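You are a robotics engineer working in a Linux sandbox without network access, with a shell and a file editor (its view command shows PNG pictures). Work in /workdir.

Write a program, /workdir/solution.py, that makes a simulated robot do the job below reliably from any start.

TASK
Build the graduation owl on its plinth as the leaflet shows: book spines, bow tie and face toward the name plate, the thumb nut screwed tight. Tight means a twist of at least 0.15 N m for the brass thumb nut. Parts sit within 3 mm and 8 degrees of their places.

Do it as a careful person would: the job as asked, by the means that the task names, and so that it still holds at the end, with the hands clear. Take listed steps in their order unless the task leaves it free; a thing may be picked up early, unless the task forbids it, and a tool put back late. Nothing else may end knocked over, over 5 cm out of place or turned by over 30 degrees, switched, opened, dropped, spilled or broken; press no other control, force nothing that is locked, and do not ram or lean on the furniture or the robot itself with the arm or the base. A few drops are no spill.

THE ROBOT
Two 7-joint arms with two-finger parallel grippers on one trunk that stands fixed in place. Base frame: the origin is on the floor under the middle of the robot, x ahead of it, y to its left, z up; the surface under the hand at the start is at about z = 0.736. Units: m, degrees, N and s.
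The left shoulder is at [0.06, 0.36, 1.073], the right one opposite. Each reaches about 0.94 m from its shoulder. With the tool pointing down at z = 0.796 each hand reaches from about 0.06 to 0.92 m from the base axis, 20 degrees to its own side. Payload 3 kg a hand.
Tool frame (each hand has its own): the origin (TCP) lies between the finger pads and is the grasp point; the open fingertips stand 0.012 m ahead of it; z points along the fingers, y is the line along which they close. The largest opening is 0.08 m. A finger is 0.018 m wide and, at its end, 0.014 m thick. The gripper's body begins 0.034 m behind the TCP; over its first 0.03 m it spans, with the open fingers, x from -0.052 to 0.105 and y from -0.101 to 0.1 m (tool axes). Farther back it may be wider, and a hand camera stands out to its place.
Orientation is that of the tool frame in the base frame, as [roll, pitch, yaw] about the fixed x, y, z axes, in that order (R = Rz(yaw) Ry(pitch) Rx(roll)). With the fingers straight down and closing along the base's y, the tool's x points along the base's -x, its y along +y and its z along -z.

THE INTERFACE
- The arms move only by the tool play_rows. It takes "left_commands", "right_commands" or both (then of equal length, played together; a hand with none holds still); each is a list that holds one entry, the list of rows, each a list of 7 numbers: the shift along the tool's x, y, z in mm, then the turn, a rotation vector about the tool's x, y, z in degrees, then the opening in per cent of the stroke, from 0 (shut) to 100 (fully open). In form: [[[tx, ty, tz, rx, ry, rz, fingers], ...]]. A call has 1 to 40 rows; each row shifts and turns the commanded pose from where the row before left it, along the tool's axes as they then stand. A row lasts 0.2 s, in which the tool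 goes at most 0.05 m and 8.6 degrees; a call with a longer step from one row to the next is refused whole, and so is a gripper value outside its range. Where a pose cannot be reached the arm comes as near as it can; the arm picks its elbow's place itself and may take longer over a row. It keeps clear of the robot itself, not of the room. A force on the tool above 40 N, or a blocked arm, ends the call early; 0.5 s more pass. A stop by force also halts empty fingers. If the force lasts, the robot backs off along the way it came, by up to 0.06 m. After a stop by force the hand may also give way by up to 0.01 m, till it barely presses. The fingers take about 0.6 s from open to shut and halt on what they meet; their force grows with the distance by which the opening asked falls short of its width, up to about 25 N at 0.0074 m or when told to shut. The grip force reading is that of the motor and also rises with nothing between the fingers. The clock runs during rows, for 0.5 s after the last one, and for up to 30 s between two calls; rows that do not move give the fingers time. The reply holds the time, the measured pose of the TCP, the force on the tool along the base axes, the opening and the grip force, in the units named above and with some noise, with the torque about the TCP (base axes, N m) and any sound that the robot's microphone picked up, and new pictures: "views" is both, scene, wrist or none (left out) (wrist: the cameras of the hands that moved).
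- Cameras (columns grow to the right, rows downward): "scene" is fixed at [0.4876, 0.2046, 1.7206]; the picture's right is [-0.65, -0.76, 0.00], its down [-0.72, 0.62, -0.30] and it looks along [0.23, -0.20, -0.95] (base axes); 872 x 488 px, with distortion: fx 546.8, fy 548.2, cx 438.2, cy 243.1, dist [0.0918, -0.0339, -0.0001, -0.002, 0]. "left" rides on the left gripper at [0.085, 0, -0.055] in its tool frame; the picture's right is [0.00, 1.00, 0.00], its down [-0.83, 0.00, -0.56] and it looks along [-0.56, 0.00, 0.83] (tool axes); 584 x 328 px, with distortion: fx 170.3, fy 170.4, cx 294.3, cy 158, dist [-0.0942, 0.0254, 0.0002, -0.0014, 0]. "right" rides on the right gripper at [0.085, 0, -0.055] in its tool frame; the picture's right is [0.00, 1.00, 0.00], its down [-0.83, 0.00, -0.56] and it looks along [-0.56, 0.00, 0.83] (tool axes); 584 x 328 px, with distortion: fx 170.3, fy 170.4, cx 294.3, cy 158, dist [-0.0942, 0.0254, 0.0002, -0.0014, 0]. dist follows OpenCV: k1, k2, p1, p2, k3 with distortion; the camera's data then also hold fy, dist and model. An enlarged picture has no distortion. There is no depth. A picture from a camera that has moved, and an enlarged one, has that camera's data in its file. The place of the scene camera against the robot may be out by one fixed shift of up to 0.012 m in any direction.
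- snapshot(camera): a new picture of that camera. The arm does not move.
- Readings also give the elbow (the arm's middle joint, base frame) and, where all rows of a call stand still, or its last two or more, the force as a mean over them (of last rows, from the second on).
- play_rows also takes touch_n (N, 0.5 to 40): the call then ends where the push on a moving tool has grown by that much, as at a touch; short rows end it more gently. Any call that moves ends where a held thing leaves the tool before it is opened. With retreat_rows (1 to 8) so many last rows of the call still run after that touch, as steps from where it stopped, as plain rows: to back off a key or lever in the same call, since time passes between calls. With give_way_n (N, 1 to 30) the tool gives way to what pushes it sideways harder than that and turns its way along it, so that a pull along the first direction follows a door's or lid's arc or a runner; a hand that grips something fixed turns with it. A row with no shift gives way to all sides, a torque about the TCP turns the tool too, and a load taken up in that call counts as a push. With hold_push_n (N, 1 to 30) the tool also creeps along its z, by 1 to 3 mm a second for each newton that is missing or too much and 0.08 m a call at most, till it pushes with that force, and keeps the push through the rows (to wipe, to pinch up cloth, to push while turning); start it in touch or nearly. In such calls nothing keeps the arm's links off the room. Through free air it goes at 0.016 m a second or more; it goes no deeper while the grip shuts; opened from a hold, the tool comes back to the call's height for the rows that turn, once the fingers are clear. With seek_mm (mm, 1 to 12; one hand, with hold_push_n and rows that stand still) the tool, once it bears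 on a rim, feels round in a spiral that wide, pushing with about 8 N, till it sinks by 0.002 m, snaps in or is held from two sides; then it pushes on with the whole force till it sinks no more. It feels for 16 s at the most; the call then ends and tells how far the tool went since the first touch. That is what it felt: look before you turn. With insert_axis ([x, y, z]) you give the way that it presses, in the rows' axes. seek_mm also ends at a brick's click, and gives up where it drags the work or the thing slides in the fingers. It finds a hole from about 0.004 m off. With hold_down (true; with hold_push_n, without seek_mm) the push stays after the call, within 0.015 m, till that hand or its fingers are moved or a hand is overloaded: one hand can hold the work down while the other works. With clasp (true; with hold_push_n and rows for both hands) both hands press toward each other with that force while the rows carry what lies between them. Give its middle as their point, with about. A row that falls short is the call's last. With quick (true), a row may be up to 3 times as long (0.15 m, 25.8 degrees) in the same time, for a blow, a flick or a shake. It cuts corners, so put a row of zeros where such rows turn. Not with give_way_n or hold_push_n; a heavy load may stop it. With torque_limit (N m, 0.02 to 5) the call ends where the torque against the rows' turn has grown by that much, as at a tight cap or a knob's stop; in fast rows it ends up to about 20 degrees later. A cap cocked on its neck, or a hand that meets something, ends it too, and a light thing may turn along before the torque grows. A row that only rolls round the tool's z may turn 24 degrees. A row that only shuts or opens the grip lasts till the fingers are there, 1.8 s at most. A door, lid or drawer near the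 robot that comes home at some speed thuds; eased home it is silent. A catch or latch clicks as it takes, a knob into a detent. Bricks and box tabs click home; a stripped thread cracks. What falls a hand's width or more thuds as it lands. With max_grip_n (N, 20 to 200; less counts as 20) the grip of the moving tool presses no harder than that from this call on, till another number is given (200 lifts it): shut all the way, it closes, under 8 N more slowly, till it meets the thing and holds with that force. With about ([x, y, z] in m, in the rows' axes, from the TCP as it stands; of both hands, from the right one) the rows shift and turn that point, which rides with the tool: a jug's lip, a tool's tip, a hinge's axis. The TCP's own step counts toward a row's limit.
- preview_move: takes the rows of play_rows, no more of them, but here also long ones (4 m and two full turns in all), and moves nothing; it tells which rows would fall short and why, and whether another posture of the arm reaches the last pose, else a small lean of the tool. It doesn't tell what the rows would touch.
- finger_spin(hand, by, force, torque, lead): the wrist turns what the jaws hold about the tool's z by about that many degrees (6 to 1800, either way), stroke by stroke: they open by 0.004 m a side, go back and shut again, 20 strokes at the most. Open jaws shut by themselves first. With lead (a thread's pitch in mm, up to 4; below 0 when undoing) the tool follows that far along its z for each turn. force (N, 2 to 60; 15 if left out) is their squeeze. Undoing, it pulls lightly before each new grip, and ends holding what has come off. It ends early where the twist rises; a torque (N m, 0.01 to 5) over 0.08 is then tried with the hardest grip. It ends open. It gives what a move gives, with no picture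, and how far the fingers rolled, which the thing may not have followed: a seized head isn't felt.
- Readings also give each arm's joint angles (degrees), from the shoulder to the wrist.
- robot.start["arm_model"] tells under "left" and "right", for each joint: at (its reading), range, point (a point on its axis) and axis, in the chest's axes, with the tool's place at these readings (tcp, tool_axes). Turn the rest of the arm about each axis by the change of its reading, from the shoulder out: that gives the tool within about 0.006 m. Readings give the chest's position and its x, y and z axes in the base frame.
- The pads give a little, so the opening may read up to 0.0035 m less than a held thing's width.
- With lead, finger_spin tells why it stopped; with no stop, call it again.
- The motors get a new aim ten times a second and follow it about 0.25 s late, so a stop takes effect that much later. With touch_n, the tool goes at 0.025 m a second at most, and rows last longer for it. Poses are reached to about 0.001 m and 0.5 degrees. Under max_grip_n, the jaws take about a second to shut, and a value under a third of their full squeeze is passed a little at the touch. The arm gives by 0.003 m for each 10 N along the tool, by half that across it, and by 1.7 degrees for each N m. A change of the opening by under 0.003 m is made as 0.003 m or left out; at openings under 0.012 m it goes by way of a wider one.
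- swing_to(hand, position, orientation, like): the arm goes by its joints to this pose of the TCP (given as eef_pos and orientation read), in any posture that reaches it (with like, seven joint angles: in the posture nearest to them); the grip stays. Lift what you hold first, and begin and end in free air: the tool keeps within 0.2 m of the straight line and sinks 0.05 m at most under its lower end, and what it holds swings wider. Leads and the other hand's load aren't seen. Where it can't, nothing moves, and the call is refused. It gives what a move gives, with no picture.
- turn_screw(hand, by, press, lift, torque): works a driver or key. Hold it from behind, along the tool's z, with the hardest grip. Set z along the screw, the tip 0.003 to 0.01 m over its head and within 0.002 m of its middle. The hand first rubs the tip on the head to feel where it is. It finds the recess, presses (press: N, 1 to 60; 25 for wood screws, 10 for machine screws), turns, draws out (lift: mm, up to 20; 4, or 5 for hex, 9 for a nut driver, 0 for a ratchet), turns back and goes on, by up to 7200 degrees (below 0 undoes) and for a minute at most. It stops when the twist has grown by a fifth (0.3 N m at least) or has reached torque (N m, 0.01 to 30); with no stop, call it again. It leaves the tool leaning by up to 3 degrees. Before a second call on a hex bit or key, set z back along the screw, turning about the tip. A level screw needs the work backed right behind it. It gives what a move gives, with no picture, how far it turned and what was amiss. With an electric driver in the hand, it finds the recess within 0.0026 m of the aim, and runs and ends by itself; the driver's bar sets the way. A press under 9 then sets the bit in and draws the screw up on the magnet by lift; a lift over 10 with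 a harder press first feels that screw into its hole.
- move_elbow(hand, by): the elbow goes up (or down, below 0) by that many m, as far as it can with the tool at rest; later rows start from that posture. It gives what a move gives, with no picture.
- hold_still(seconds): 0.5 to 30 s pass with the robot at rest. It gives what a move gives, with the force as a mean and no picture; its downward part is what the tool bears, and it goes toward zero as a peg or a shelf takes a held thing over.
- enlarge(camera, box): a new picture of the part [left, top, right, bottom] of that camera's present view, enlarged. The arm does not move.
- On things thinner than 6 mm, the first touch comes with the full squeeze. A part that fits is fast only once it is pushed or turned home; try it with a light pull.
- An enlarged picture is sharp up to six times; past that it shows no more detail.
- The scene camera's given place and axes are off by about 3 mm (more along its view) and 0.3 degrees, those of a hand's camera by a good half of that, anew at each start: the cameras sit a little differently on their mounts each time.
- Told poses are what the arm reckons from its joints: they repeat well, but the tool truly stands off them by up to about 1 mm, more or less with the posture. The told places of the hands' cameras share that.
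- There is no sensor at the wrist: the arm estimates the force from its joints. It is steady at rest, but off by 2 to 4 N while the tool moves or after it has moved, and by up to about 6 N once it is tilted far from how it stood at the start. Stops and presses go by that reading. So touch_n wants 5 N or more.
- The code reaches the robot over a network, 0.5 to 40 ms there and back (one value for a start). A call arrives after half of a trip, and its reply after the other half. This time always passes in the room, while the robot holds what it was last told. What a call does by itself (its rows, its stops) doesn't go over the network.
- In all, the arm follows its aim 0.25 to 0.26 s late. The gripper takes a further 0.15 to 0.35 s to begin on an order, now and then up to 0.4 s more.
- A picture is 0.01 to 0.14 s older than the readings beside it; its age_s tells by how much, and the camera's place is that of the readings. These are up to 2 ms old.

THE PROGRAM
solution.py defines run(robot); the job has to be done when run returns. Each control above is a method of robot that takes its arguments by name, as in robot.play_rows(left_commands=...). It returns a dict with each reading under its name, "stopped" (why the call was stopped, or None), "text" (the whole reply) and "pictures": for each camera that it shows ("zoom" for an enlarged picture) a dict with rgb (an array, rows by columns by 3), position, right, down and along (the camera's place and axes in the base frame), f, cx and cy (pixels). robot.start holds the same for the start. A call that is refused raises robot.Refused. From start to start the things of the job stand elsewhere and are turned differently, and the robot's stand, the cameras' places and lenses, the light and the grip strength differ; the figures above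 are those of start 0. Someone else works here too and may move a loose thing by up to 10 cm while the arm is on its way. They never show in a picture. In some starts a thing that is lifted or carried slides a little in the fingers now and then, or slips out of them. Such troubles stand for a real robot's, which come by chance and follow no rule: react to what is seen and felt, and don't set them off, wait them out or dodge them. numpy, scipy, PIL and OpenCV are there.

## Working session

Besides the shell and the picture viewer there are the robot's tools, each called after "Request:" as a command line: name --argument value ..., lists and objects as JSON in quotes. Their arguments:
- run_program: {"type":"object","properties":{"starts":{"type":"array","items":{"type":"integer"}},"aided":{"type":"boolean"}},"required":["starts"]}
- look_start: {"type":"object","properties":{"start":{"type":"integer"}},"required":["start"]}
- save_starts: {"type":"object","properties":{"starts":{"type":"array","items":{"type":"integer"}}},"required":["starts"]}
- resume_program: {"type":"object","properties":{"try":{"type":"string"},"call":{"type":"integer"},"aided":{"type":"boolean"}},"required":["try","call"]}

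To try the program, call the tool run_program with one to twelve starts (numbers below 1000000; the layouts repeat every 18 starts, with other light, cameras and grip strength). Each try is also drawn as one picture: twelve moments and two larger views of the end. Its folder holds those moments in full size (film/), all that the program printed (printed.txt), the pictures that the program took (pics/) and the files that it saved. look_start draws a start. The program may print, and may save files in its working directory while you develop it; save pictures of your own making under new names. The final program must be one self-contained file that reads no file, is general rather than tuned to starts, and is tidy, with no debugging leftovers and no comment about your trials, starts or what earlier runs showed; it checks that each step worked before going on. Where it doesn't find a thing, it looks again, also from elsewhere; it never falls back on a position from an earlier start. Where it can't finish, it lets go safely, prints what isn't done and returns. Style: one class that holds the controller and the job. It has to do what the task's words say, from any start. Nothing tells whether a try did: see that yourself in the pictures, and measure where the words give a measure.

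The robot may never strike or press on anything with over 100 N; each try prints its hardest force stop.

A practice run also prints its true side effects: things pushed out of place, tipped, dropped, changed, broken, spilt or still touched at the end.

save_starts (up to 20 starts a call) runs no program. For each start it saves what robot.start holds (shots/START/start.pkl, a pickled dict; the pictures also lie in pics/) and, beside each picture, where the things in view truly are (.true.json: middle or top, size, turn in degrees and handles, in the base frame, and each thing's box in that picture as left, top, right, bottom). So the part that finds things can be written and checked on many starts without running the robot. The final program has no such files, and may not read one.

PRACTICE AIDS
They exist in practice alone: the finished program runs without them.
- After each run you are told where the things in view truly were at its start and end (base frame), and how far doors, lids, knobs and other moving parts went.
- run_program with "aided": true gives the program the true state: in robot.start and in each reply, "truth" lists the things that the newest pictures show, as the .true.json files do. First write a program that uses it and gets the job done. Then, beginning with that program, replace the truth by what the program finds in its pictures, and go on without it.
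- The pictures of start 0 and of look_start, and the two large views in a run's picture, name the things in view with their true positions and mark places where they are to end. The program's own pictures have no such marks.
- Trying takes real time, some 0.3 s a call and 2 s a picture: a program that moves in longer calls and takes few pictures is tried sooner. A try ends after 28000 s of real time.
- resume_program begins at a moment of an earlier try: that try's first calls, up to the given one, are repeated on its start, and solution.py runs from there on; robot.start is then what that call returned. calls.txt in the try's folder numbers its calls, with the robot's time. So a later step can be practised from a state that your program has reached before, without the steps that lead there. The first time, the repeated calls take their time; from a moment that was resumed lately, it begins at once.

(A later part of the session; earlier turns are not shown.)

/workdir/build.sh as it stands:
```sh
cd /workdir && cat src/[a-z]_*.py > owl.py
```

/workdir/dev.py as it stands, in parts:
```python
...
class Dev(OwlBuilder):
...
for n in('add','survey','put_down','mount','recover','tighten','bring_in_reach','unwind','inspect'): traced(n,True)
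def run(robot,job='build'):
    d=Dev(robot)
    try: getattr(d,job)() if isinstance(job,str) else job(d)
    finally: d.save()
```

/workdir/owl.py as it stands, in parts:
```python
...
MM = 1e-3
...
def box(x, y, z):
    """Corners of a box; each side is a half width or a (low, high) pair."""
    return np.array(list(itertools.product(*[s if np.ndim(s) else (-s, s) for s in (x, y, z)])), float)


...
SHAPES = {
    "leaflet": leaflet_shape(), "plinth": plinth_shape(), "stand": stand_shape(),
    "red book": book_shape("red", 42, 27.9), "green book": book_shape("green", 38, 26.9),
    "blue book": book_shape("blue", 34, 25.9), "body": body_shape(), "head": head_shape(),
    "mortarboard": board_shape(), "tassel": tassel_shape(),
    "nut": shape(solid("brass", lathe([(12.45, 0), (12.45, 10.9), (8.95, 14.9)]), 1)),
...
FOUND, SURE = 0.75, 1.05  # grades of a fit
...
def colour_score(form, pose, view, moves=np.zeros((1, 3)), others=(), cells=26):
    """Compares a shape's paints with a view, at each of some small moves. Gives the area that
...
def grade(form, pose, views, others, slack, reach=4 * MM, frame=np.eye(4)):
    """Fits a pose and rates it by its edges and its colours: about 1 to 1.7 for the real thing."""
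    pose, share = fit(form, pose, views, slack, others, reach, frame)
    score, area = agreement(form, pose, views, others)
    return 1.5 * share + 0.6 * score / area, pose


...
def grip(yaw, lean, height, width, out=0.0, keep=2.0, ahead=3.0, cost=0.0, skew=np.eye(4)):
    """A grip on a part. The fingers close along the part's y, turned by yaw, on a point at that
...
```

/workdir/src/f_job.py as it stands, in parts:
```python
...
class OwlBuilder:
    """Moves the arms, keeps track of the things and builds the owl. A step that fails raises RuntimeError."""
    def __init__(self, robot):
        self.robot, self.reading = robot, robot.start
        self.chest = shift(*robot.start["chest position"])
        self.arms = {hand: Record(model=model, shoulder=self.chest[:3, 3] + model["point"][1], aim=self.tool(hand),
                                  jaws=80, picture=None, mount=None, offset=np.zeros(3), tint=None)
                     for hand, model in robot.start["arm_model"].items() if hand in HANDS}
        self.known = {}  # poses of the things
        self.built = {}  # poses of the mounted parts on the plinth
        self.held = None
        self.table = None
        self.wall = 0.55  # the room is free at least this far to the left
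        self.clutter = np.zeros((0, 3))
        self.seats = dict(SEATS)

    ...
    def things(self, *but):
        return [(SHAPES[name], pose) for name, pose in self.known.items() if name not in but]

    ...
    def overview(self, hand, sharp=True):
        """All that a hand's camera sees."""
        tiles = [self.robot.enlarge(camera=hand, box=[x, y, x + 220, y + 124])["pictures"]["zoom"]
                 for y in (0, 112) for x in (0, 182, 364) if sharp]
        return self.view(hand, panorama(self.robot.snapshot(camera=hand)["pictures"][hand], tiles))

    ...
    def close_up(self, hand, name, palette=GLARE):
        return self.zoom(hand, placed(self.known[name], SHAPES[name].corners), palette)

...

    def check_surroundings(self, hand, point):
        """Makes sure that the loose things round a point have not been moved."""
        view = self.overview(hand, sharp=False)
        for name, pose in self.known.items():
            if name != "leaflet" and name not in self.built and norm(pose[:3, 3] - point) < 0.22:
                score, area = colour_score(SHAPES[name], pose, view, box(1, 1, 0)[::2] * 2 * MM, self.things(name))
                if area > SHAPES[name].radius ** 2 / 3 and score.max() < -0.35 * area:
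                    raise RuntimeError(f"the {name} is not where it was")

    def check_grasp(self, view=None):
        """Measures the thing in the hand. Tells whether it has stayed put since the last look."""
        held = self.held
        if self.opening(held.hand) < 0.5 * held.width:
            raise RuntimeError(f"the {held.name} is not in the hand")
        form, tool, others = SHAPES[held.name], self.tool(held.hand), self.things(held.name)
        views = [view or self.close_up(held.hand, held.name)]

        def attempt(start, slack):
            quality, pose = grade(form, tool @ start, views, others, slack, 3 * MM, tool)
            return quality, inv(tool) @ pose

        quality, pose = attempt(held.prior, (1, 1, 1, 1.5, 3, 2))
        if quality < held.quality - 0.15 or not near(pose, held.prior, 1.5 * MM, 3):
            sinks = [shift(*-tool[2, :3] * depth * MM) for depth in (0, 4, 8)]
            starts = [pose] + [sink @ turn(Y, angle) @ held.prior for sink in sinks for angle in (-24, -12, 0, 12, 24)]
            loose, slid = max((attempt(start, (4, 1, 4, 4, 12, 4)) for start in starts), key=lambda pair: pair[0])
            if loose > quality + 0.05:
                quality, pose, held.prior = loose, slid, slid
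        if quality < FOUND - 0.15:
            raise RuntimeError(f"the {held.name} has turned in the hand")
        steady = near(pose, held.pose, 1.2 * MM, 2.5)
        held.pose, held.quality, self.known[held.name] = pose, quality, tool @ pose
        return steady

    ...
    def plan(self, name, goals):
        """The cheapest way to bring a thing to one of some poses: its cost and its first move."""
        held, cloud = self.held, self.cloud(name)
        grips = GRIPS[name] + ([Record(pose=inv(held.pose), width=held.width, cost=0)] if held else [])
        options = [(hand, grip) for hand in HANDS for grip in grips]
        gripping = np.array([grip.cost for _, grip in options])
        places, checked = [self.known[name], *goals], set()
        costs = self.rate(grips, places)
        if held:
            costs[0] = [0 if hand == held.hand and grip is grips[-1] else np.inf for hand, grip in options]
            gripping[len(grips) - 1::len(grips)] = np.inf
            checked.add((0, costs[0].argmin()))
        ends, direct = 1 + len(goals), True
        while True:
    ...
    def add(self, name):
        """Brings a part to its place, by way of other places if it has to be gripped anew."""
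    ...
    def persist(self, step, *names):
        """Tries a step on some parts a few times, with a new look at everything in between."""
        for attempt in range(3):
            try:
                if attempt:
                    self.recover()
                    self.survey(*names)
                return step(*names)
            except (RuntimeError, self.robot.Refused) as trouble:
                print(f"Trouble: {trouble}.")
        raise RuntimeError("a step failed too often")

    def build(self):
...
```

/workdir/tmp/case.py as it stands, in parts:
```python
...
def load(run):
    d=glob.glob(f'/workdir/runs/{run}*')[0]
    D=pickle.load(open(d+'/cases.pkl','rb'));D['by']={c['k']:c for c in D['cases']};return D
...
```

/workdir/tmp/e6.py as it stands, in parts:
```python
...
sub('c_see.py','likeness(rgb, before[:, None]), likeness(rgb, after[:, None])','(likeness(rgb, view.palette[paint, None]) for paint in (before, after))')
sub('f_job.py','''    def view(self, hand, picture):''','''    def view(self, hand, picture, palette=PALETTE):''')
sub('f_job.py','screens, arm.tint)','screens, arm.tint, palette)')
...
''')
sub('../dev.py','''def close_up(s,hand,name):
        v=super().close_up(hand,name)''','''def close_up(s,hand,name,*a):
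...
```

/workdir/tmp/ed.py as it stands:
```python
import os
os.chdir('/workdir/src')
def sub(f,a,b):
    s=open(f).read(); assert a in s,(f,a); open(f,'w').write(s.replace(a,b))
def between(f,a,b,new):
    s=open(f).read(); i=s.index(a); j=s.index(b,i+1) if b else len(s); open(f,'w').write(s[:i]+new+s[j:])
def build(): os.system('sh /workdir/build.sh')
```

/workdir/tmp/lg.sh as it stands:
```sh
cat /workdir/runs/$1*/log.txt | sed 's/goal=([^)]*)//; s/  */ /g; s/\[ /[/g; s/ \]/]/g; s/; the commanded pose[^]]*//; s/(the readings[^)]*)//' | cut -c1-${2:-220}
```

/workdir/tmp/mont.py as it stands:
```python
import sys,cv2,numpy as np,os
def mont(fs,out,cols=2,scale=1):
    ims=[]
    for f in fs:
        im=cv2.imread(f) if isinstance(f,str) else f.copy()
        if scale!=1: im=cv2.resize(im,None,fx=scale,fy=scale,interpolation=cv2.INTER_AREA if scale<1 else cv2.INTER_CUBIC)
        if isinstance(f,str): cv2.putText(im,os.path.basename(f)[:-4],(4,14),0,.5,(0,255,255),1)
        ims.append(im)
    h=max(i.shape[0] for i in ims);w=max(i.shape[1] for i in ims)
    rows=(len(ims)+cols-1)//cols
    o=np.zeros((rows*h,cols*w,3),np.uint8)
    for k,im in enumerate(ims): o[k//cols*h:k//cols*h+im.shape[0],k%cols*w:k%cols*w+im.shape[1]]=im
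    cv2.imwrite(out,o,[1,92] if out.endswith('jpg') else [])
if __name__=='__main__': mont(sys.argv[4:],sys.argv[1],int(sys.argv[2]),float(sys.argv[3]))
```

Request:
run_program --starts '[11,9]' --aided true

```text
start 11: the program crashed; ended at 295 s after 201 calls; force stops 0; side effects: ow wing1 is still touched; picture: runs/014_start11/film.png
truly, at the start (base frame, m): owl plinth middle [0.643, -0.081, 0.845], turned 179.0 degrees; red wooden book middle [0.638, 0.092, 0.755], turned 120.0 degrees; green wooden book middle [0.622, 0.241, 0.755], turned -30.0 degrees; blue wooden book middle [0.901, 0.217, 0.755], turned -174.0 degrees; owl body middle [0.749, 0.214, 0.773], turned -100.0 degrees; owl wing middle [0.603, -0.245, 0.77], turned -171.0 degrees; owl wing middle [0.759, 0.031, 0.77], turned -106.0 degrees; bow tie collar middle [0.594, -0.341, 0.753], turned -97.0 degrees; owl head middle [0.805, -0.054, 0.767], turned -124.0 degrees; mortarboard middle [0.849, -0.302, 0.755], turned 167.0 degrees; gold tassel middle [0.704, -0.182, 0.783], turned -91.0 degrees; brass thumb nut middle [0.796, -0.189, 0.754], turned 130.0 degrees; wing stand middle [0.669, -0.18, 0.776], turned -91.0 degrees; crayon box middle [0.588, -0.408, 0.76], turned -95.0 degrees; raisin box middle [0.585, -0.503, 0.76], turned -92.0 degrees; gift tray middle [0.813, -0.51, 0.762], turned -92.0 degrees
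truly, at the end (base frame, m): owl plinth middle [0.642, -0.08, 0.845], turned 178.0 degrees; red wooden book middle [0.642, -0.08, 0.769], turned 178.0 degrees; green wooden book middle [0.642, -0.079, 0.785], turned 178.0 degrees; blue wooden book middle [0.642, -0.08, 0.801], turned 179.0 degrees; owl body middle [0.642, -0.079, 0.835], turned 178.0 degrees; owl wing middle [0.603, -0.245, 0.789], turned -171.0 degrees; owl wing middle [0.759, 0.031, 0.77], turned -106.0 degrees; bow tie collar middle [0.594, -0.341, 0.753], turned -97.0 degrees; owl head middle [0.805, -0.054, 0.767], turned -124.0 degrees; mortarboard middle [0.849, -0.302, 0.755], turned 167.0 degrees; gold tassel middle [0.704, -0.182, 0.783], turned -91.0 degrees; brass thumb nut middle [0.796, -0.189, 0.754], turned 130.0 degrees; wing stand middle [0.669, -0.18, 0.776], turned -91.0 degrees; crayon box middle [0.588, -0.408, 0.76], turned -95.0 degrees; raisin box middle [0.585, -0.503, 0.76], turned -92.0 degrees; gift tray middle [0.813, -0.51, 0.762], turned -92.0 degrees
Traceback (most recent call last):
  File "/workdir/dev.py", line 97, in run
    try: getattr(d,job)() if isinstance(job,str) else job(d)
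         ~~~~~~~~~~~~~~^^
  File "/workdir/owl.py", line 1627, in build
    self.persist(self.add, name)
    ~~~~~~~~~~~~^^^^^^^^^^^^^^^^
  File "/workdir/owl.py", line 1613, in persist
    return step(*names)
  File "/workdir/dev.py", line 84, in f
    try: r=getattr(OwlBuilder,name)(s,*a,**k)
           ~~~~~~~~~~~~~~~~~~~~~~~~^^^^^^^^^^
  File "/workdir/owl.py", line 1557, in add
    move = self.plan(name, [self.known["plinth"] @ seat for seat in self.seats[name]])
  File "/workdir/dev.py", line 84, in f
    try: r=getattr(OwlBuilder,name)(s,*a,**k)
           ~~~~~~~~~~~~~~~~~~~~~~~~^^^^^^^^^^
  File "/workdir/owl.py", line 1391, in plan
    gripping[len(grips) - 1::len(grips)] = np.inf
    ~~~~~~~~^^^^^^^^^^^^^^^^^^^^^^^^^^^^
OverflowError: cannot convert float infinity to integer

start 9: the program crashed; ended at 380 s after 319 calls; force stops 0; side effects: ow wing2 is still touched; picture: runs/014_start9/film.png
truly, at the start (base frame, m): owl plinth middle [0.8, 0.178, 0.829], turned -136.0 degrees; red wooden book middle [0.554, 0.433, 0.739], turned 12.0 degrees; green wooden book middle [0.713, 0.283, 0.739], turned -176.0 degrees; blue wooden book middle [0.582, 0.283, 0.739], turned -82.0 degrees; owl body middle [0.666, 0.517, 0.757], turned -21.0 degrees; owl wing middle [0.669, 0.356, 0.754], turned 24.0 degrees; owl wing middle [0.774, 0.37, 0.754], turned -49.0 degrees; bow tie collar middle [0.616, 0.169, 0.737], turned 61.0 degrees; owl head middle [0.697, 0.432, 0.751], turned -3.0 degrees; mortarboard middle [0.763, 0.032, 0.739], turned 169.0 degrees; gold tassel middle [0.669, 0.067, 0.767], turned -96.0 degrees; brass thumb nut middle [0.669, -0.037, 0.738], turned -47.0 degrees; crayon box middle [0.601, -0.157, 0.744],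 turned -86.0 degrees; raisin box middle [0.612, -0.251, 0.744], turned -83.0 degrees; wing stand middle [0.635, 0.072, 0.76], turned -96.0 degrees; sticker box middle [0.623, -0.345, 0.744], turned -80.0 degrees
truly, at the end (base frame, m): owl plinth middle [0.779, 0.178, 0.829], turned -105.0 degrees; red wooden book middle [0.779, 0.178, 0.753], turned -105.0 degrees; green wooden book middle [0.779, 0.178, 0.769], turned -105.0 degrees; blue wooden book middle [0.779, 0.178, 0.785], turned -105.0 degrees; owl body middle [0.779, 0.178, 0.819], turned -105.0 degrees; owl wing middle [0.669, 0.356, 0.754], turned 24.0 degrees; owl wing middle [0.773, 0.37, 0.775], turned -49.0 degrees; bow tie collar middle [0.616, 0.169, 0.737], turned 61.0 degrees; owl head middle [0.697, 0.432, 0.751], turned -3.0 degrees; mortarboard middle [0.763, 0.032, 0.739], turned 169.0 degrees; gold tassel middle [0.669, 0.067, 0.767], turned -96.0 degrees; brass thumb nut middle [0.669, -0.037, 0.738], turned -47.0 degrees; owl leaflet middle [0.975, 0.27, 0.863], turned -83.0 degrees; wing stand middle [0.635, 0.072, 0.76], turned -96.0 degrees; sticker box middle [0.623, -0.345, 0.744], turned -80.0 degrees; raisin box middle [0.612, -0.251, 0.744], turned -83.0 degrees
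Trouble: the mortarboard is not where it was.
Trouble: the mortarboard is not where it was.
Traceback (most recent call last):
  File "/workdir/dev.py", line 97, in run
    try: getattr(d,job)() if isinstance(job,str) else job(d)
         ~~~~~~~~~~~~~~^^
  File "/workdir/owl.py", line 1627, in build
    self.persist(self.add, name)
    ~~~~~~~~~~~~^^^^^^^^^^^^^^^^
  File "/workdir/owl.py", line 1613, in persist
    return step(*names)
  File "/workdir/dev.py", line 84, in f
    try: r=getattr(OwlBuilder,name)(s,*a,**k)
           ~~~~~~~~~~~~~~~~~~~~~~~~^^^^^^^^^^
  File "/workdir/owl.py", line 1557, in add
    move = self.plan(name, [self.known["plinth"] @ seat for seat in self.seats[name]])
  File "/workdir/dev.py", line 84, in f
    try: r=getattr(OwlBuilder,name)(s,*a,**k)
           ~~~~~~~~~~~~~~~~~~~~~~~~^^^^^^^^^^
  File "/workdir/owl.py", line 1391, in plan
    gripping[len(grips) - 1::len(grips)] = np.inf
    ~~~~~~~~^^^^^^^^^^^^^^^^^^^^^^^^^^^^
OverflowError: cannot convert float infinity to integer
```

```bash
cd /workdir; sh tmp/lg.sh 014_start11 180 | awk '/ADD wing/{f=1} f||/ADD|RAISED|!!|PUT|UNW/' | head -110
```

```text
 50 30 ADD red book
 78 90 ADD green book
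 80 100 !! move_elbow ['left hand out of reach, approached as far as the arm can: row 1'] [27.0, 35.8, -14.6, 97.5, 3.2, 66.8, -18.5]
 90 111 PUT_DOWN (632.5,235.0,747.1 y90.0 t0.0)
 122 163 ADD blue book
 132 181 PUT_DOWN (732.5,112.5,747.5 y-150.0 t0.0)
 164 229 ADD body
 190 267 ADD wing
 190 267 plan wing -> cost=6.23 hand=right grip=grip(z[-0.3 0. -1.] x[-1. 0. 0.3] at[1.2 0. 33.2]) last=True 0s
 194 286 measure wing #42 q1.51 (596.6,-246.5,746.0 y-170.7 t0.3) moved [0.9 0.4 -0.4 0.3 0.1 -0.1] err[0.4 -0.5 -0.6 y0 T0]
 196 288 measure wing #43 q1.50 (596.7,-246.3,746.9 y-170.7 t0.3) moved [0.1 0.2 0.9 -0. 0.1 -0.] err[0.5 -0.3 0.2 y0 T0]
 201 295 grasp True #44 q1.54 moved [-0.1 0.3 -0.2 -0.1 0.3 0.2] (597.3,-246.2,766.2 y-171.4 t0.5) err[0.9 0.0 0.6 y-0 T0] op34.4
 201 295 RAISED OverflowError('cannot convert float infinity to integer') ['plan:1391']
 201 295 END real 254 built 4
```

```bash
cd /workdir && sh tmp/lg.sh 014_start9 200 | grep -E "ADD|RAISED|!!|PUT|UNW|exam|BRING|plinth|identify|END" | head -70; sh tmp/lg.sh 014_start11 | grep -E "body|grasp" | tail -9
```

```text
 50 28 identify 7s z0.7305 wall0.55 doubt [] missing [] #1 q1.20
 50 28 BRING_IN_REACH red book green book blue book body
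 50 28 ADD red book
 61 56 PUT_DOWN (587.5,-30.0,731.0 y180.0 t0.0)
 83 88 measure plinth #9 q1.72 (801.2,177.3,732.5 y-136.2 t0.1) moved [2. -0.6 0.9 -0.1 0. -0.2] err[0.9 -0.3 2.0 y-0 T0]
 93 104 ADD green book
 103 118 PUT_DOWN (700.0,257.5,731.1 y30.0 t0.0)
 111 141 !! move_elbow ['left hand out of reach, approached as far as the arm can: row 1'] [-13.6, 59.5, 26.9, 63.1, -4.6, 87.5, -142.3]
 127 162 measure plinth #21 q1.66 (800.8,176.3,731.2 y-136.2 t0.2) moved [-0.4 -1. -1.3 -0.1 -0.1 -0.] err[0.3 -0.1 0.7 y-0 T0]
 137 177 ADD blue book
 147 192 PUT_DOWN (590.0,275.0,731.0 y30.0 t0.0)
 169 229 measure plinth #33 q1.69 (800.6,176.4,731.1 y-136.3 t0.2) moved [-0.2 0. 0.4 -0. 0.1 -0.1] err[0.2 -0.0 0.6 y-0 T0]
 179 244 ADD body
 195 266 measure plinth #41 q1.46 (801.4,176.8,731.4 y-136.2 t0.1) moved [0.8 0.4 0.3 0.1 -0. 0.] err[1.0 0.2 0.9 y-0 T0]
 205 280 BRING_IN_REACH wing second wing collar head mortarboard tassel nut
 205 280 plan plinth -> cost=0.45 hand=left grip=grip(z[0. 0. -1.] x[-1. 0. -0.] at[-0. 0. 170.]) last=True 0s
 207 284 RAISED RuntimeError('the mortarboard is not where it was') ['bring_in_reach:1591', 'pick:1429', 'check_surroundings:1281']
 248 306 identify 1s z0.7305 wall0.78 doubt [] missing [] #46 q0.93
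 248 306 BRING_IN_REACH wing second wing collar head mortarboard tassel nut
 248 306 plan plinth -> cost=0.39 hand=left grip=grip(z[0. 0. -1.] x[-1. 0. -0.] at[-0. 0. 170.]) last=True 0s
 251 317 RAISED RuntimeError('the mortarboard is not where it was') ['bring_in_reach:1591', 'pick:1429', 'check_surroundings:1281']
 292 338 identify 1s z0.7305 wall0.78 doubt [] missing [] #47 q0.98
 292 338 BRING_IN_REACH wing second wing collar head mortarboard tassel nut
 292 338 plan plinth -> cost=0.39 hand=left grip=grip(z[0. 0. -1.] x[-0. -1. -0.] at[-0. -0. 170.]) last=True 0s
 296 348 measure plinth #48 q1.62 (801.7,176.8,730.7 y-136.2 t0.2) moved [2.2 0.2 -0.7 -0. -0.1 -0.3] err[1.2 0.3 0.2 y-0 T0]
 298 351 measure plinth #49 q1.63 (801.8,176.7,731.2 y-136.3 t0.3) moved [0.1 -0.1 0.6 -0.1 -0.1 -0.1] err[1.1 0.3 0.7 y-0 T0]
 303 357 plan plinth -> cost=0.05 hand=left grip=grip(z[-0. 0. -1.] x[0. -1. -0.] at[-0.1 -0.6 169.8]) last=True 0s
 303 357 PUT_DOWN (779.5,176.6,730.5 y-105.0 t0.0)
 309 367 ADD wing
 319 380 RAISED OverflowError('cannot convert float infinity to integer') ['plan:1391']
 319 380 END real 335 built 4
 167 236 measure body #34 q1.65 (748.7,215.0,746.4 y-100.5 t0.1) moved [0.6 0.7 -0.3 0.1 -0.1 -0.5] err[-0.4 1.0 -0.6 y-1 T0]
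 169 238 measure body #35 q1.63 (748.6,215.1,746.9 y-100.5 t0.1) moved [-0.1 0.1 0.4 0. -0. 0.] err[-0.5 1.1 -0.1 y-1 T0]
 174 245 grasp True #36 q1.35 moved [0.4 0.4 -0.7 0.1 -0. -0.2] (748.2,215.1,767.3 y-100.4 t0.1) err[0.1 1.1 1.3 y-0 T0] op53.3
 174 245 plan body -> cost=2.74 hand=left grip=grip(z[-0.7 0. -0.7] x[-0.7 0. 0.7] at[2.4 0.2 32.3]) last=True 0s
 181 252 grasp True #38 q1.52 moved [0. 0.2 0.3 0. 0. 0.2] (556.9,-79.2,973.7 y178.2 t0.4) err[-0.0 0.7 0.7 y0 T0] op53.3
 183 255 grasp True #39 q1.38 moved [-0. -0.1 -0.3 -0.2 0.2 -0.2] (642.7,-79.6,954.5 y178.4 t0.3) err[0.6 0.6 0.5 y0 T0] op53.3
 186 259 grasp True #40 q1.64 moved [0.1 -0.2 0.5 0.1 -0.2 0.1] (642.8,-78.9,916.7 y178.4 t0.4) err[0.9 1.0 0.7 y0 T0] op53.3
 190 267 measure body #41 q1.15 (642.5,-78.9,809.3 y178.3 t0.2) moved [-0.3 0.5 0.4 -0.2 0.2 -0.1] err[0.6 0.2 0.3 y0 T0]
 201 295 grasp True #44 q1.54 moved [-0.1 0.3 -0.2 -0.1 0.3 0.2] (597.3,-246.2,766.2 y-171.4 t0.5) err[0.9 0.0 0.6 y-0 T0] op34.4
```

```bash
cd /workdir/tmp && cat > e7.py <<'EOF'
from ed import *
sub('f_job.py','np.array([grip.cost for _, grip in options])','np.array([grip.cost for _, grip in options], float)')
between('f_job.py','    def check_surroundings(','    def check_grasp(','''    def check_surroundings(self, hand, point):
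        """Makes sure that the loose things round a point have not been moved."""
        view = self.overview(hand, sharp=False)
        for name in set(self.known) - {"leaflet", *self.built, *self.suspects}:
            form, pose, others = SHAPES[name], self.known[name], self.things(name)
            score, area = colour_score(form, pose, view, box(1, 1, 0)[::2] * 2 * MM, others)
            if norm(pose[:3, 3] - point) < 0.22 and area > form.radius ** 2 / 3 and score.max() < -0.3 * area:
                if grade(form, pose, [self.close_up(hand, name)], others, (3, 3, 1, 1, 1, 5))[0] < FOUND / 2:
                    self.suspects.add(name)
                    raise RuntimeError(f"the {name} is not where it was")

''')
sub('f_job.py','''        self.held = None
        self.table = None''','''        self.suspects = set()  # things that have been looked for anew in this step
        self.held = None
        self.table = None''')
sub('f_job.py','''        for attempt in range(3):
''','''        self.suspects.clear()
        for attempt in range(3):
''')
build()
sub('../dev.py','''def run(robot,job='build'):
    d=Dev(robot)
''','''KEEP=('arms','chest','known','built','held','table','wall','clutter','seats')
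def persist(s,step,*names):
    pickle.dump({k:getattr(s,k) for k in KEEP},open(f'state{s.robot.n}.pkl','wb'));return OwlBuilder.persist(s,step,*names)
Dev.persist=persist
def run(robot,job='build',state=None):
    if state: robot.start.setdefault('arm_model',{})
    d=Dev(robot)
    if state: vars(d).update(pickle.load(open(state,'rb')))
''')
EOF
python e7.py
```

```text
(no output)
```

Request:
run_program --starts '[11,9]' --aided true

```text
start 11: the program ran to its end; ended at 609 s after 528 calls; force stops 0; side effects: none; picture: runs/015_start11/film.png
truly, at the start (base frame, m): owl plinth middle [0.643, -0.081, 0.845], turned 179.0 degrees; red wooden book middle [0.638, 0.092, 0.755], turned 120.0 degrees; green wooden book middle [0.622, 0.241, 0.755], turned -30.0 degrees; blue wooden book middle [0.901, 0.217, 0.755], turned -174.0 degrees; owl body middle [0.749, 0.214, 0.773], turned -100.0 degrees; owl wing middle [0.603, -0.245, 0.77], turned -171.0 degrees; owl wing middle [0.759, 0.031, 0.77], turned -106.0 degrees; bow tie collar middle [0.594, -0.341, 0.753], turned -97.0 degrees; owl head middle [0.805, -0.054, 0.767], turned -124.0 degrees; mortarboard middle [0.849, -0.302, 0.755], turned 167.0 degrees; gold tassel middle [0.704, -0.182, 0.783], turned -91.0 degrees; brass thumb nut middle [0.796, -0.189, 0.754], turned 130.0 degrees; wing stand middle [0.669, -0.18, 0.776], turned -91.0 degrees; crayon box middle [0.588, -0.408, 0.76], turned -95.0 degrees; raisin box middle [0.585, -0.503, 0.76], turned -92.0 degrees; gift tray middle [0.813, -0.51, 0.762], turned -92.0 degrees
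truly, at the end (base frame, m): owl plinth middle [0.64, -0.078, 0.845], turned 180.0 degrees; red wooden book middle [0.64, -0.078, 0.769], turned -180.0 degrees; green wooden book middle [0.64, -0.078, 0.785], turned -180.0 degrees; blue wooden book middle [0.64, -0.079, 0.801], turned 180.0 degrees; owl body middle [0.641, -0.078, 0.835], turned -180.0 degrees; owl wing middle [0.616, -0.078, 0.84], turned 180.0 degrees; owl wing middle [0.759, 0.031, 0.77], turned -106.0 degrees; bow tie collar middle [0.594, -0.341, 0.753], turned -97.0 degrees; owl head middle [0.805, -0.054, 0.767], turned -124.0 degrees; mortarboard middle [0.849, -0.302, 0.755], turned 167.0 degrees; gold tassel middle [0.704, -0.182, 0.783], turned -92.0 degrees; brass thumb nut middle [0.796, -0.189, 0.754], turned 130.0 degrees; crayon box middle [0.588, -0.408, 0.76], turned -95.0 degrees; raisin box middle [0.585, -0.503, 0.76], turned -92.0 degrees; sticker box middle [0.582, -0.598, 0.76], turned -89.0 degrees; wing stand middle [0.669, -0.18, 0.776], turned -92.0 degrees
Trouble: the left hand did not get there (stopped in row 9 (left hand): the held thing left the tool; the commanded pose is now the measured one).
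Trouble: the green book is not in the hand.
Trouble: the left hand did not get there (stopped in row 8 (left hand): the held thing left the tool; the commanded pose is now the measured one).
Trouble: the right hand did not get there (out of reach).
Trouble: the wing does not go onto the body.
Trouble: the wing does not sit in its place.
Not done: wing, second wing, collar, head, mortarboard, tassel, nut

start 9: the program ran to its end; ended at 710 s after 421 calls; force stops 0; side effects: none; picture: runs/015_start9/film.png
truly, at the start (base frame, m): owl plinth middle [0.8, 0.178, 0.829], turned -136.0 degrees; red wooden book middle [0.554, 0.433, 0.739], turned 12.0 degrees; green wooden book middle [0.713, 0.283, 0.739], turned -176.0 degrees; blue wooden book middle [0.582, 0.283, 0.739], turned -82.0 degrees; owl body middle [0.666, 0.517, 0.757], turned -21.0 degrees; owl wing middle [0.669, 0.356, 0.754], turned 24.0 degrees; owl wing middle [0.774, 0.37, 0.754], turned -49.0 degrees; bow tie collar middle [0.616, 0.169, 0.737], turned 61.0 degrees; owl head middle [0.697, 0.432, 0.751], turned -3.0 degrees; mortarboard middle [0.763, 0.032, 0.739], turned 169.0 degrees; gold tassel middle [0.669, 0.067, 0.767], turned -96.0 degrees; brass thumb nut middle [0.669, -0.037, 0.738], turned -47.0 degrees; crayon box middle [0.601, -0.157, 0.744], turned -86.0 degrees; raisin box middle [0.612, -0.251, 0.744], turned -83.0 degrees; wing stand middle [0.635, 0.072, 0.76], turned -96.0 degrees; sticker box middle [0.623, -0.345, 0.744], turned -80.0 degrees
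truly, at the end (base frame, m): owl plinth middle [0.783, 0.178, 0.829], turned -160.0 degrees; red wooden book middle [0.783, 0.178, 0.753], turned -160.0 degrees; green wooden book middle [0.783, 0.178, 0.769], turned -160.0 degrees; blue wooden book middle [0.783, 0.178, 0.785], turned -159.0 degrees; owl body middle [0.783, 0.178, 0.819], turned -160.0 degrees; owl wing middle [0.759, 0.17, 0.824], turned -160.0 degrees; owl wing middle [0.806, 0.187, 0.824], turned 20.0 degrees; bow tie collar middle [0.78, 0.185, 0.851], turned -160.0 degrees; owl head middle [0.782, 0.181, 0.877], turned -160.0 degrees; mortarboard middle [0.783, 0.178, 0.905], turned 110.0 degrees; gold tassel middle [0.761, 0.178, 0.903], turned 179.0 degrees; brass thumb nut middle [0.783, 0.178, 0.926], turned 154.0 degrees; sticker box middle [0.623, -0.345, 0.744], turned -80.0 degrees; raisin box middle [0.612, -0.251, 0.744], turned -83.0 degrees; crayon box middle [0.601, -0.157, 0.744], turned -86.0 degrees
```

```bash
cd /workdir; sh tmp/lg.sh 015_start11 260 | awk '/ADD wing/{f=1} f||/RAISED/' | head -110
```

```text
 91 113 RAISED RuntimeError('the left hand did not get there (stopped in row 9 (left hand): the held thing left the tool]
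 125 134 RAISED RuntimeError('the green book is not in the hand') ['put_down:1479', 'hover:1464', 'check_grasp:1290']
 241 283 RAISED RuntimeError('the left hand did not get there (stopped in row 8 (left hand): the held thing left the tool]
 355 412 ADD wing
 355 412 plan wing -> cost=5.60 hand=right grip=grip(z[-0.7 0. -0.7] x[-0.7 0. 0.7] at[4.7 0. 32.4]) last=True 0s
 359 429 measure wing #56 q1.44 (596.8,-246.5,745.1 y-170.6 t0.5) moved [1.3 0.6 -1.1 0.4 -0.2 -0.] err[0.4 -0.5 -1.5 y0 T0]
 360 431 !! play_rows ['right hand out of reach, approached as far as the arm can: row 4 (row 4: joint 6 at its end (1 is at the shoulder); short by 0.02 m and 0.0 degrees)'] 
 360 431 follow FAILED right (592.5,-247.6,871.1 y8.7 t138.3) aim (592.1,-247.5,822.5 y9.1 t137.7) [19.0, 22.8, -6.6, 148.1, 0.3, -32.5, -175.4] [-2.0, -0.2, -1.5]
 360 431 RAISED RuntimeError('the right hand did not get there (out of reach)') ['add:1564', 'pick:1438', 'travel:1049', 'reach:993']
 360 431 RECOVER
 361 433 SURVEY wing
 403 460 identify 1s z0.7464 wall0.55 doubt [] missing [] #57 q1.11
 403 460 leaf plin[-1.4 0.1 0.9 y0 T0] stan[-0.9 -0.6 -0.5 y-0 T0] head[-1.2 -1.0 -0.5 y3 T0] mort[-0.4 -0.4 -0.5 y-0 T0] tass[-1.0 -0.5 -0.7 y-1 T0] nut[-0.7 -0.9 -0.1 y6 T0] coll[-0.3 -1.0 -0.5 y0 T0] wing[-0.5 -1.2 -1.5 y-0 T0] seco[-0.4 -0.6 -0.4 y1 T0] re
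 403 460 ADD wing
 403 460 plan wing -> cost=6.20 hand=right grip=grip(z[-0.3 0. -1.] x[-1. 0. 0.3] at[1.2 0. 33.2]) last=True 0s
 406 469 measure wing #58 q1.50 (596.2,-246.9,745.5 y-170.6 t0.3) moved [0.4 0.2 0.3 -0.1 0.2 0.4] err[-0.1 -0.9 -1.2 y0 T0]
 408 471 measure wing #59 q1.50 (596.5,-246.9,746.0 y-170.8 t0.2) moved [0.3 -0. 0.5 -0.1 -0. -0.2] err[0.2 -0.9 -0.6 y0 T0]
 413 478 grasp True #60 q1.49 moved [0.7 0.3 -0.3 0.2 0.4 -0.1] (596.6,-247.1,767.1 y-170.6 t0.5) err[0.1 -0.1 0.5 y0 T0] op34.4
 413 478 plan wing -> cost=7.55 hand=right grip=grip(z[-0.3 0. -1.] x[-1. 0. 0.3] at[1. -0.2 32.8]) last=True 0s
 413 478 MOUNT (608.1,-78.9,817.8 y179.2 t0.1)
 417 485 !! move_elbow ['right hand out of reach, approached as far as the arm can: row 1'] [12.0, 28.2, 21.1, 114.6, -41.2, 29.9, -114.1]
 419 486 measure body #61 q1.21 (642.4,-80.0,809.1 y178.1 t0.4) moved [2. -0.3 0.2 0. 0. -0.1] err[1.3 -0.9 0.1 y0 T0]
 420 486 grasp True #62 q1.43 moved [-0.1 0.2 0.1 0. -0. 0.1] (608.2,-18.9,851.0 y177.9 t0.5) err[0.8 -1.1 0.4 y-0 T0] op34.4
 422 489 grasp True #63 q1.28 moved [0.1 -0.3 -0.4 -0.1 -0.3 0.4] (609.5,-78.6,841.4 y177.5 t0.2) err[0.2 -0.9 0.8 y-1 T0] op34.4
 424 492 lower 6 -> 5.99 1s
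 425 492 grasp False #64 q0.77 moved [4.5 0.3 1. -0.4 9.9 -0.4] (613.9,-79.5,823.8 y178.4 t10.1) err[0.5 -0.4 2.0 y0 T0] op34.4
 430 498 measure body #65 q1.23 (642.3,-80.3,808.8 y178.3 t0.4) moved [-0.1 -0.3 -0.3 -0. 0. 0.2] err[1.2 -1.1 -0.2 y0 T0]
 431 498 grasp False #66 q1.58 moved [-3.8 0.1 -1.2 0.2 -9.6 0.1] (576.2,-27.4,852.2 y178.0 t9.3) err[0.7 -0.8 1.1 y0 T10] op34.4
 433 502 grasp False #67 q1.15 moved [0.4 -1.1 -2. 2. -3.1 1.1] (609.6,-78.2,843.4 y177.8 t3.3) err[1.5 -1.3 2.4 y-0 T0] op34.4
 435 503 grasp True #68 q1.50 moved [0. 0.4 0.2 -0.7 0.9 -0.3] (610.2,-79.5,835.0 y178.1 t1.5) err[1.6 -0.3 2.4 y-1 T4] op34.4
 437 506 lower 6 -> 6.77 2s
 438 506 grasp False #69 q0.90 moved [20.4 0. 3.7 -2.2 40.4 0.8] (630.7,-80.0,827.3 y178.4 t40.9) err[5.6 0.1 4.4 y-1 T3] op34.4
 443 513 measure body #70 q1.23 (641.0,-79.5,808.4 y179.5 t0.4) moved [-1.3 0.8 -0.4 -0. 0. 1.3] err[0.9 -0.3 -0.6 y-0 T0]
 444 513 grasp False #71 q1.31 moved [-18.2 0.2 -0.5 0.8 -32.1 -1.8] (623.5,-97.2,954.1 y-179.6 t31.9) err[0.6 -0.7 0.3 y-1 T33] op34.4
 446 517 grasp False #72 q1.26 moved [1.3 -0. -0.2 0.7 1. 0.3] (609.5,-79.4,840.9 y179.4 t1.5) err[0.8 -0.7 0.4 y-1 T3] op34.4
 448 518 grasp True #73 q1.14 moved [0. -0. -0.5 -0.1 0.5 0.7] (609.0,-79.3,834.7 y178.7 t1.0) err[0.5 -1.4 0.2 y-1 T2] op34.4
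 450 521 lower 7.41 -> 7.57 2s
 451 521 grasp False #74 q1.07 moved [-2.6 0. -1.6 0.3 -6. -1.2] (605.4,-79.3,825.3 y-179.2 t5.7) err[-0.5 -1.1 0.9 y-0 T1] op34.4
 456 527 measure body #75 q1.24 (641.4,-79.3,809.1 y179.7 t0.4) moved [0.4 0.2 0.7 0. -0. 0.1] err[0.3 -1.2 0.1 y-0 T0]
 457 527 grasp False #76 q1.49 moved [2.3 0.1 1.4 -0.1 5.4 -0.1] (611.5,-19.4,850.1 y179.6 t5.8) err[0.9 -1.3 1.0 y-0 T6] op34.4
 459 530 grasp True #77 q1.19 moved [-0.3 -0.6 -0.4 0.5 -1.9 0.4] (608.8,-78.5,841.6 y179.3 t1.7) err[1.3 -0.8 0.8 y-1 T0] op34.4
 461 533 lower 6.26 -> 6.45 2s
 462 533 grasp False #78 q0.92 moved [-2.3 -0.1 -1.2 0.3 -3.9 0.3] (606.5,-78.8,824.4 y179.5 t3.4) err[0.6 -1.0 1.3 y-1 T3] op34.4
 463 535 RAISED RuntimeError('the wing does not go onto the body') ['mount:1524', 'insert:1501']
 463 535 RECOVER
 464 537 SURVEY wing
 488 550 identify 1s z0.7464 wall0.55 doubt [] missing [] #79 q1.23
 488 550 leaf plin[-1.0 0.0 0.9 y0 T0] stan[-0.9 -0.4 -0.5 y-0 T0] head[-1.3 -0.9 -0.5 y5 T0] mort[-0.4 -0.4 -0.5 y-0 T0] tass[-1.0 -0.3 -0.7 y-1 T0] nut[-0.6 -0.5 -0.1 y6 T0] coll[-0.3 -0.8 -0.5 y0 T0] wing[-0.4 0.2 1.3 y-0 T11] seco[-0.7 -0.4 -0.4 y1 T0] red
 488 550 ADD wing
 488 550 plan wing -> cost=10.82 hand=right grip=grip(z[-0.3 0. -1.] x[-1. -0. 0.3] at[1.7 -0.3 30.8]) last=False 0s
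 492 558 measure stand #80 q1.51 (669.0,-179.8,747.1 y-91.4 t0.1) moved [0.9 0.6 0.6 0.1 0.1 0.] err[-0.0 0.2 0.1 y-0 T0]
 493 558 grasp False #81 q1.57 moved [2.1 0.4 2. -0.6 5.5 -0.8] (723.1,-209.9,803.6 y-90.5 t5.4) err[-0.3 -0.3 0.5 y0 T5] op34.4
 495 561 grasp True #82 q1.36 moved [0.1 -0.1 -0. -0.1 -0.2 -0.1] (637.5,-211.5,785.7 y-91.7 t0.2) err[-0.4 0.3 0.0 y0 T0] op34.4
 497 564 lower 6 -> 6.24 1s
 498 564 grasp True #83 q0.98 moved [-0.2 0. -0.3 0.1 -0. 0.] (638.3,-211.6,767.9 y-91.3 t0.2) err[0.5 0.2 0.3 y1 T0] op34.4
 499 566 lower 0.00 -> 0.24 1s
 501 569 plan wing -> cost=2.58 hand=right grip=grip(z[-0.5 0. -0.9] x[0.9 -0. -0.5] at[2. -0. 32.9]) last=True 0s
 504 576 measure wing #84 q1.08 (638.4,-209.8,760.9 y-90.9 t5.7) moved [0.2 1.7 -0.5 5.6 -0.2 0.5] err[-0.5 -1.4 0.8 y0 T5]
 506 578 measure wing #85 q1.06 (638.0,-209.3,760.2 y-91.4 t5.6) moved [-0.4 0.5 -0.7 -0.1 0.1 -0.5] err[-0.8 -0.8 0.1 y-0 T5]
 511 585 grasp True #86 q1.20 moved [0.1 0.2 -0.1 0.1 0.1 -0.1] (637.6,-209.6,779.8 y-91.4 t5.5) err[-0.3 -1.1 -0.3 y-0 T5] op34.4
 511 585 plan wing -> cost=1.10 hand=right grip=grip(z[-0.5 -0. -0.9] x[0.9 0. -0.5] at[1.7 0.4 33.]) last=True 0s
 511 585 MOUNT (606.5,-78.4,817.8 y-179.9 t0.1)
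 515 593 measure body #87 q1.31 (640.6,-78.5,808.4 y-179.8 t0.3) moved [0.7 -0.1 -0.8 0. 0.1 -0.3] err[-0.5 -0.3 -0.6 y0 T0]
 516 593 grasp True #88 q1.16 moved [-0.7 0.1 0.8 -0.1 -0.8 0.2] (556.4,-48.7,886.1 y-179.7 t1.2) err[-0.3 -0.7 -0.4 y0 T0] op34.4
 518 596 grasp False #89 q1.00 moved [0.6 -0.4 -1. 0.1 2.2 -0.3] (606.9,-78.9,841.4 y-179.7 t1.9) err[-0.6 -0.7 0.5 y0 T1] op34.4
 520 598 grasp True #90 q1.04 moved [0.2 0.2 -0.1 -0.1 -0.2 0.1] (608.1,-78.6,834.0 y-179.8 t0.4) err[-0.3 -0.5 0.4 y0 T1] op34.4
 522 601 lower 6 -> 6.41 2s
 523 601 grasp True #91 q1.05 moved [0.2 -0.4 0. 0.3 0.6 -0.1] (608.4,-78.9,822.9 y-179.8 t0.4) err[0.3 -0.8 0.2 y0 T1] op34.4
 524 602 lower 4.76 -> 5.27 1s
 527 605 measure wing #92 q1.43 (609.5,-78.9,816.4 y179.7 t2.8) moved [1.5 -0.3 -0.2 0.2 -2.5 -0.5] err[-0.8 -0.9 0.0 y-0 T4]
 527 605 RAISED RuntimeError('the wing does not sit in its place') ['mount:1531']
 528 609 END real 558 built 4
```

```bash
cd /workdir && sh tmp/lg.sh 015_start9 300 | awk '/ADD wing/{f=1} f||/RAISED/' | grep -v "^ [0-9]* [0-9]* lower" | sed 's/moved.*err/err/' | head -110; cd runs/015_start11/ov; python ../../../tmp/mont.py /workdir/tmp/a.jpg 2 1 063.jpg 064.jpg 068.jpg 074.jpg
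```

```text
 228 311 ADD wing
 228 311 plan wing -> cost=5.98 hand=left grip=grip(z[-0.7 0. -0.7] x[-0.7 0. 0.7] at[4.7 0. 32.4]) last=True 0s
 231 318 measure wing #50 q1.54 (675.8,359.2,729.7 y23.2 t0.3) err[0.7 0.5 -0.9 y-1 T0]
 233 320 measure wing #51 q1.50 (675.9,359.2,730.1 y23.3 t0.2) err[0.7 0.5 -0.6 y-1 T0]
 238 327 grasp True #52 q1.60 err[0.2 0.2 0.5 y0 T0] op34.8
 238 327 plan wing -> cost=0.36 hand=left grip=grip(z[-0.7 0. -0.7] x[-0.7 0. 0.7] at[5. -0.4 32.3]) last=True 0s
 238 327 MOUNT (773.2,145.9,801.2 y-105.0 t0.0)
 242 336 measure body #53 q1.23 (782.4,177.2,794.1 y-105.4 t0.5) err[1.3 0.1 1.1 y-0 T0]
 243 336 grasp True #54 q1.53 err[0.7 -0.1 0.9 y-1 T1] op34.8
 245 338 grasp True #55 q1.29 err[1.3 -0.5 0.5 y-0 T1] op34.8
 248 341 grasp True #56 q1.19 err[1.5 0.2 0.6 y-0 T1] op34.8
 252 345 measure wing #57 q1.16 (774.1,147.5,801.2 y-105.4 t3.2) err[0.5 -0.2 0.9 y-0 T4]
 252 345 ADD second wing
 252 345 plan second wing -> cost=5.93 hand=left grip=grip(z[-0.3 0. -1.] x[-1. 0. 0.3] at[1.2 0. 33.2]) last=True 0s
 255 350 measure second wing #58 q1.61 (778.9,365.2,731.5 y-49.0 t0.5) err[0.3 0.4 0.8 y0 T0]
 257 352 measure second wing #59 q1.61 (779.1,365.2,731.7 y-49.0 t0.5) err[0.4 0.4 1.0 y0 T0]
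 262 359 grasp True #60 q1.64 err[0.6 0.3 0.4 y-0 T0] op34.5
 262 359 plan second wing -> cost=7.94 hand=left grip=grip(z[-0.3 -0. -0.9] x[-0.9 0. 0.3] at[1.2 -0.5 32.2]) last=True 0s
 262 359 MOUNT (790.0,208.6,801.2 y75.0 t0.0)
 266 366 measure body #61 q1.15 (781.6,177.1,793.5 y-105.0 t0.4) err[0.5 0.0 0.5 y0 T0]
 267 366 grasp True #62 q1.57 err[0.3 0.5 0.4 y-0 T0] op34.5
 269 369 grasp True #63 q1.23 err[0.6 0.4 0.9 y-0 T0] op34.5
 272 372 grasp False #64 q1.15 err[-0.4 -0.0 0.6 y0 T1] op34.5
 277 378 measure body #65 q1.15 (781.5,177.0,793.7 y-105.1 t0.3) err[0.4 -0.1 0.7 y-0 T0]
 278 378 grasp True #66 q1.55 err[0.6 0.5 0.3 y-0 T1] op34.5
 280 381 grasp True #67 q1.37 err[0.3 -0.3 1.1 y0 T0] op34.5
 283 384 grasp True #68 q1.25 err[0.2 0.5 0.7 y0 T0] op34.5
 287 388 measure second wing #69 q1.28 (789.4,207.0,801.1 y75.2 t2.1) err[-0.0 0.2 0.7 y0 T4]
 287 388 ADD collar
 287 388 plan collar -> cost=5.58 hand=left grip=grip(z[-0.6 0. -0.8] x[-0.8 0. 0.6] at[1.7 -7.4 17.8]) last=True 0s
 290 392 measure collar #70 q1.46 (609.8,172.9,731.0 y60.7 t0.1) err[0.3 0.3 -0.0 y-0 T0]
 292 394 measure collar #71 q1.48 (609.8,173.0,731.0 y60.7 t0.1) err[0.2 0.4 -0.0 y-0 T0]
 297 401 grasp True #72 q1.46 err[0.4 0.3 -0.1 y-0 T0] op41.0
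 297 401 plan collar -> cost=0.07 hand=left grip=grip(z[-0.6 0. -0.8] x[-0.8 -0. 0.6] at[1.9 -7.3 18.]) last=True 0s
 297 401 MOUNT (781.6,177.3,844.8 y-105.0 t0.0)
 303 410 measure plinth #73 q1.52 (781.9,176.9,731.9 y-104.9 t0.2) err[0.4 0.3 1.4 y0 T0]
 304 410 grasp True #74 q1.65 err[1.4 0.4 0.6 y0 T0] op41.0
 306 413 grasp True #75 q1.71 err[0.6 0.1 0.8 y0 T0] op41.0
 309 416 grasp True #76 q1.74 err[0.6 -0.2 0.9 y-0 T0] op41.0
 313 422 measure collar #77 q1.57 (781.6,177.2,845.8 y-104.4 t0.4) err[1.4 0.1 0.8 y-0 T0]
 313 422 ADD head
 313 422 plan head -> cost=0.91 hand=left grip=grip(z[-0.2 0.6 -0.8] x[-0.2 0.8 0.6] at[0.6 -2.2 25.3]) last=True 0s
 316 426 measure head #78 q1.52 (698.5,435.6,731.5 y-2.5 t0.1) err[1.3 0.3 0.5 y1 T0]
 318 428 measure head #79 q1.51 (698.5,435.8,731.6 y-2.7 t0.2) err[1.3 0.4 0.6 y0 T0]
 323 435 grasp True #80 q1.22 err[0.7 0.0 0.7 y-0 T0] op54.3
 323 435 plan head -> cost=0.49 hand=left grip=grip(z[-0.2 0.5 -0.8] x[-0.2 0.8 0.6] at[0.6 -3.2 24.6]) last=True 0s
 323 435 MOUNT (781.8,177.3,857.9 y-104.9 t0.2)
 329 443 measure plinth #81 q1.59 (782.5,176.9,731.4 y-104.9 t0.1) err[0.8 0.1 0.9 y0 T0]
 330 443 grasp True #82 q1.23 err[0.6 0.2 0.7 y0 T0] op54.3
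 332 445 grasp True #83 q1.29 err[0.9 0.1 0.9 y-0 T1] op54.3
 335 449 grasp True #84 q1.29 err[1.3 -0.5 1.6 y0 T0] op54.3
 339 454 measure head #85 q1.55 (782.4,177.4,857.7 y-104.7 t0.5) err[1.1 0.3 0.7 y-1 T0]
 339 454 ADD mortarboard
 339 454 plan mortarboard -> cost=2.18 hand=left grip=grip(z[0.3 0. -1.] x[-1. 0. -0.3] at[-17.9 0. 16.9]) last=True 0s
 342 461 measure mortarboard #86 q1.40 (763.8,31.8,732.1 y-11.1 t0.1) err[0.7 -0.2 1.1 y-0 T0]
 344 463 measure mortarboard #87 q1.25 (764.5,31.8,731.2 y-10.9 t0.5) err[1.4 -0.2 0.2 y0 T0]
 349 470 grasp False #88 q1.51 err[0.4 -0.1 1.4 y-0 T0] op55.4
 349 470 plan mortarboard -> cost=0.00 hand=left grip=grip(z[0.3 -0. -1.] x[-1. 0. -0.3] at[-17.4 -0.3 16.]) last=True 0s
 349 470 MOUNT (782.1,177.1,897.4 y-14.9 t0.1)
 355 476 measure plinth #89 q1.67 (781.6,177.6,731.4 y-104.9 t0.1) err[-0.0 0.9 0.9 y0 T0]
 356 476 grasp True #90 q1.56 err[-0.1 0.2 1.5 y-1 T0] op55.4
 358 478 grasp True #91 q1.54 err[0.5 0.2 0.6 y-0 T0] op55.4
 361 482 grasp True #92 q1.51 err[0.9 0.5 1.3 y0 T0] op55.4
 365 486 measure mortarboard #93 q1.84 (781.0,177.3,897.7 y-15.2 t0.2) err[-0.0 0.4 0.7 y-0 T0]
 365 486 ADD tassel
 365 486 plan tassel -> cost=0.06 hand=left grip=grip(z[0. 0. -1.] x[-1. 0. -0.] at[-0. 0. 13.5]) last=True 0s
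 368 490 measure tassel #94 q1.39 (672.8,88.5,778.6 y-96.4 t0.2) err[1.5 0.8 1.6 y-0 T0]
 370 492 measure tassel #95 q1.38 (672.9,88.4,778.0 y-96.4 t0.2) err[1.6 0.7 1.1 y-0 T0]
 375 499 grasp True #96 q1.57 err[0.7 0.7 1.5 y0 T0] op20.0
 375 499 plan tassel -> cost=1.05 hand=left grip=grip(z[-0. -0. -1.] x[-1. -0. 0.] at[0.3 -0.1 13.3]) last=True 0s
 375 499 MOUNT (781.3,177.8,913.4 y-124.9 t0.1)
 381 504 measure plinth #97 q1.53 (782.2,176.9,731.5 y-105.3 t0.2) err[0.8 0.4 1.0 y-0 T0]
 382 504 grasp True #98 q1.60 err[1.2 0.8 1.1 y-0 T1] op20.0
 384 507 grasp True #99 q1.68 err[1.9 1.4 1.7 y0 T0] op20.0
 387 510 grasp True #100 q1.48 err[1.6 0.7 1.7 y-0 T1] op20.0
 391 514 measure tassel #101 q1.58 (782.6,177.5,914.3 y-125.3 t0.2) err[1.6 1.5 1.4 y-0 T0]
 391 514 ADD nut
 391 514 plan nut -> cost=0.08 hand=left grip=grip(z[0. -0. -1.] x[-0.5 0.9 -0.] at[-0. 0. 14.5]) last=True 0s
 394 518 measure nut #102 q1.77 (669.2,-36.4,733.2 y-6.6 t0.0) err[0.2 0.6 2.6 y-5 T0]
 396 520 measure nut #103 q1.68 (669.4,-36.6,732.0 y-3.1 t0.1) err[0.4 0.4 1.5 y-1 T0]
 401 527 grasp False #104 q1.76 err[0.2 1.0 0.9 y-2 T0] op23.3
 401 527 plan nut -> cost=0.05 hand=left grip=grip(z[-0. 0. -1.] x[-0.5 0.9 0.] at[0. -0.4 13.5]) last=True 0s
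 401 527 MOUNT (782.2,177.6,919.5 y-105.3 t0.2)
 407 534 measure plinth #105 q1.48 (782.6,177.3,731.2 y-104.9 t0.1) err[0.9 0.5 0.7 y0 T0]
 408 534 grasp True #106 q1.39 err[1.5 0.7 1.5 y-3 T0] op23.3
 410 537 grasp True #107 q1.42 err[1.2 0.4 1.3 y-2 T1] op23.3
 413 600 !! finger_spin ['fingers rolled: 960.0', 'strokes: 6'] [-9.5, 48.9, 35.3, 73.0, -28.7, 66.4, -197.2]
 415 660 !! finger_spin ['fingers rolled: 890.0', 'strokes: 6'] [-8.9, 48.9, 34.1, 72.7, -27.5, 65.7, -188.1]
 417 705 !! finger_spin ['fingers rolled: 364.0', 'strokes: 5', 'stopped: the twist at the wrist rose to the torque asked for'] [9.3, 43.9, 6.9, 73.5, -5.5, 62.5, -31.2]
 420 706 measure nut #108 q1.56 (783.2,179.4,920.6 y-104.2 t0.5) err[0.2 1.4 2.1 y-3 T0]
 421 710 END real 803 built 11
```

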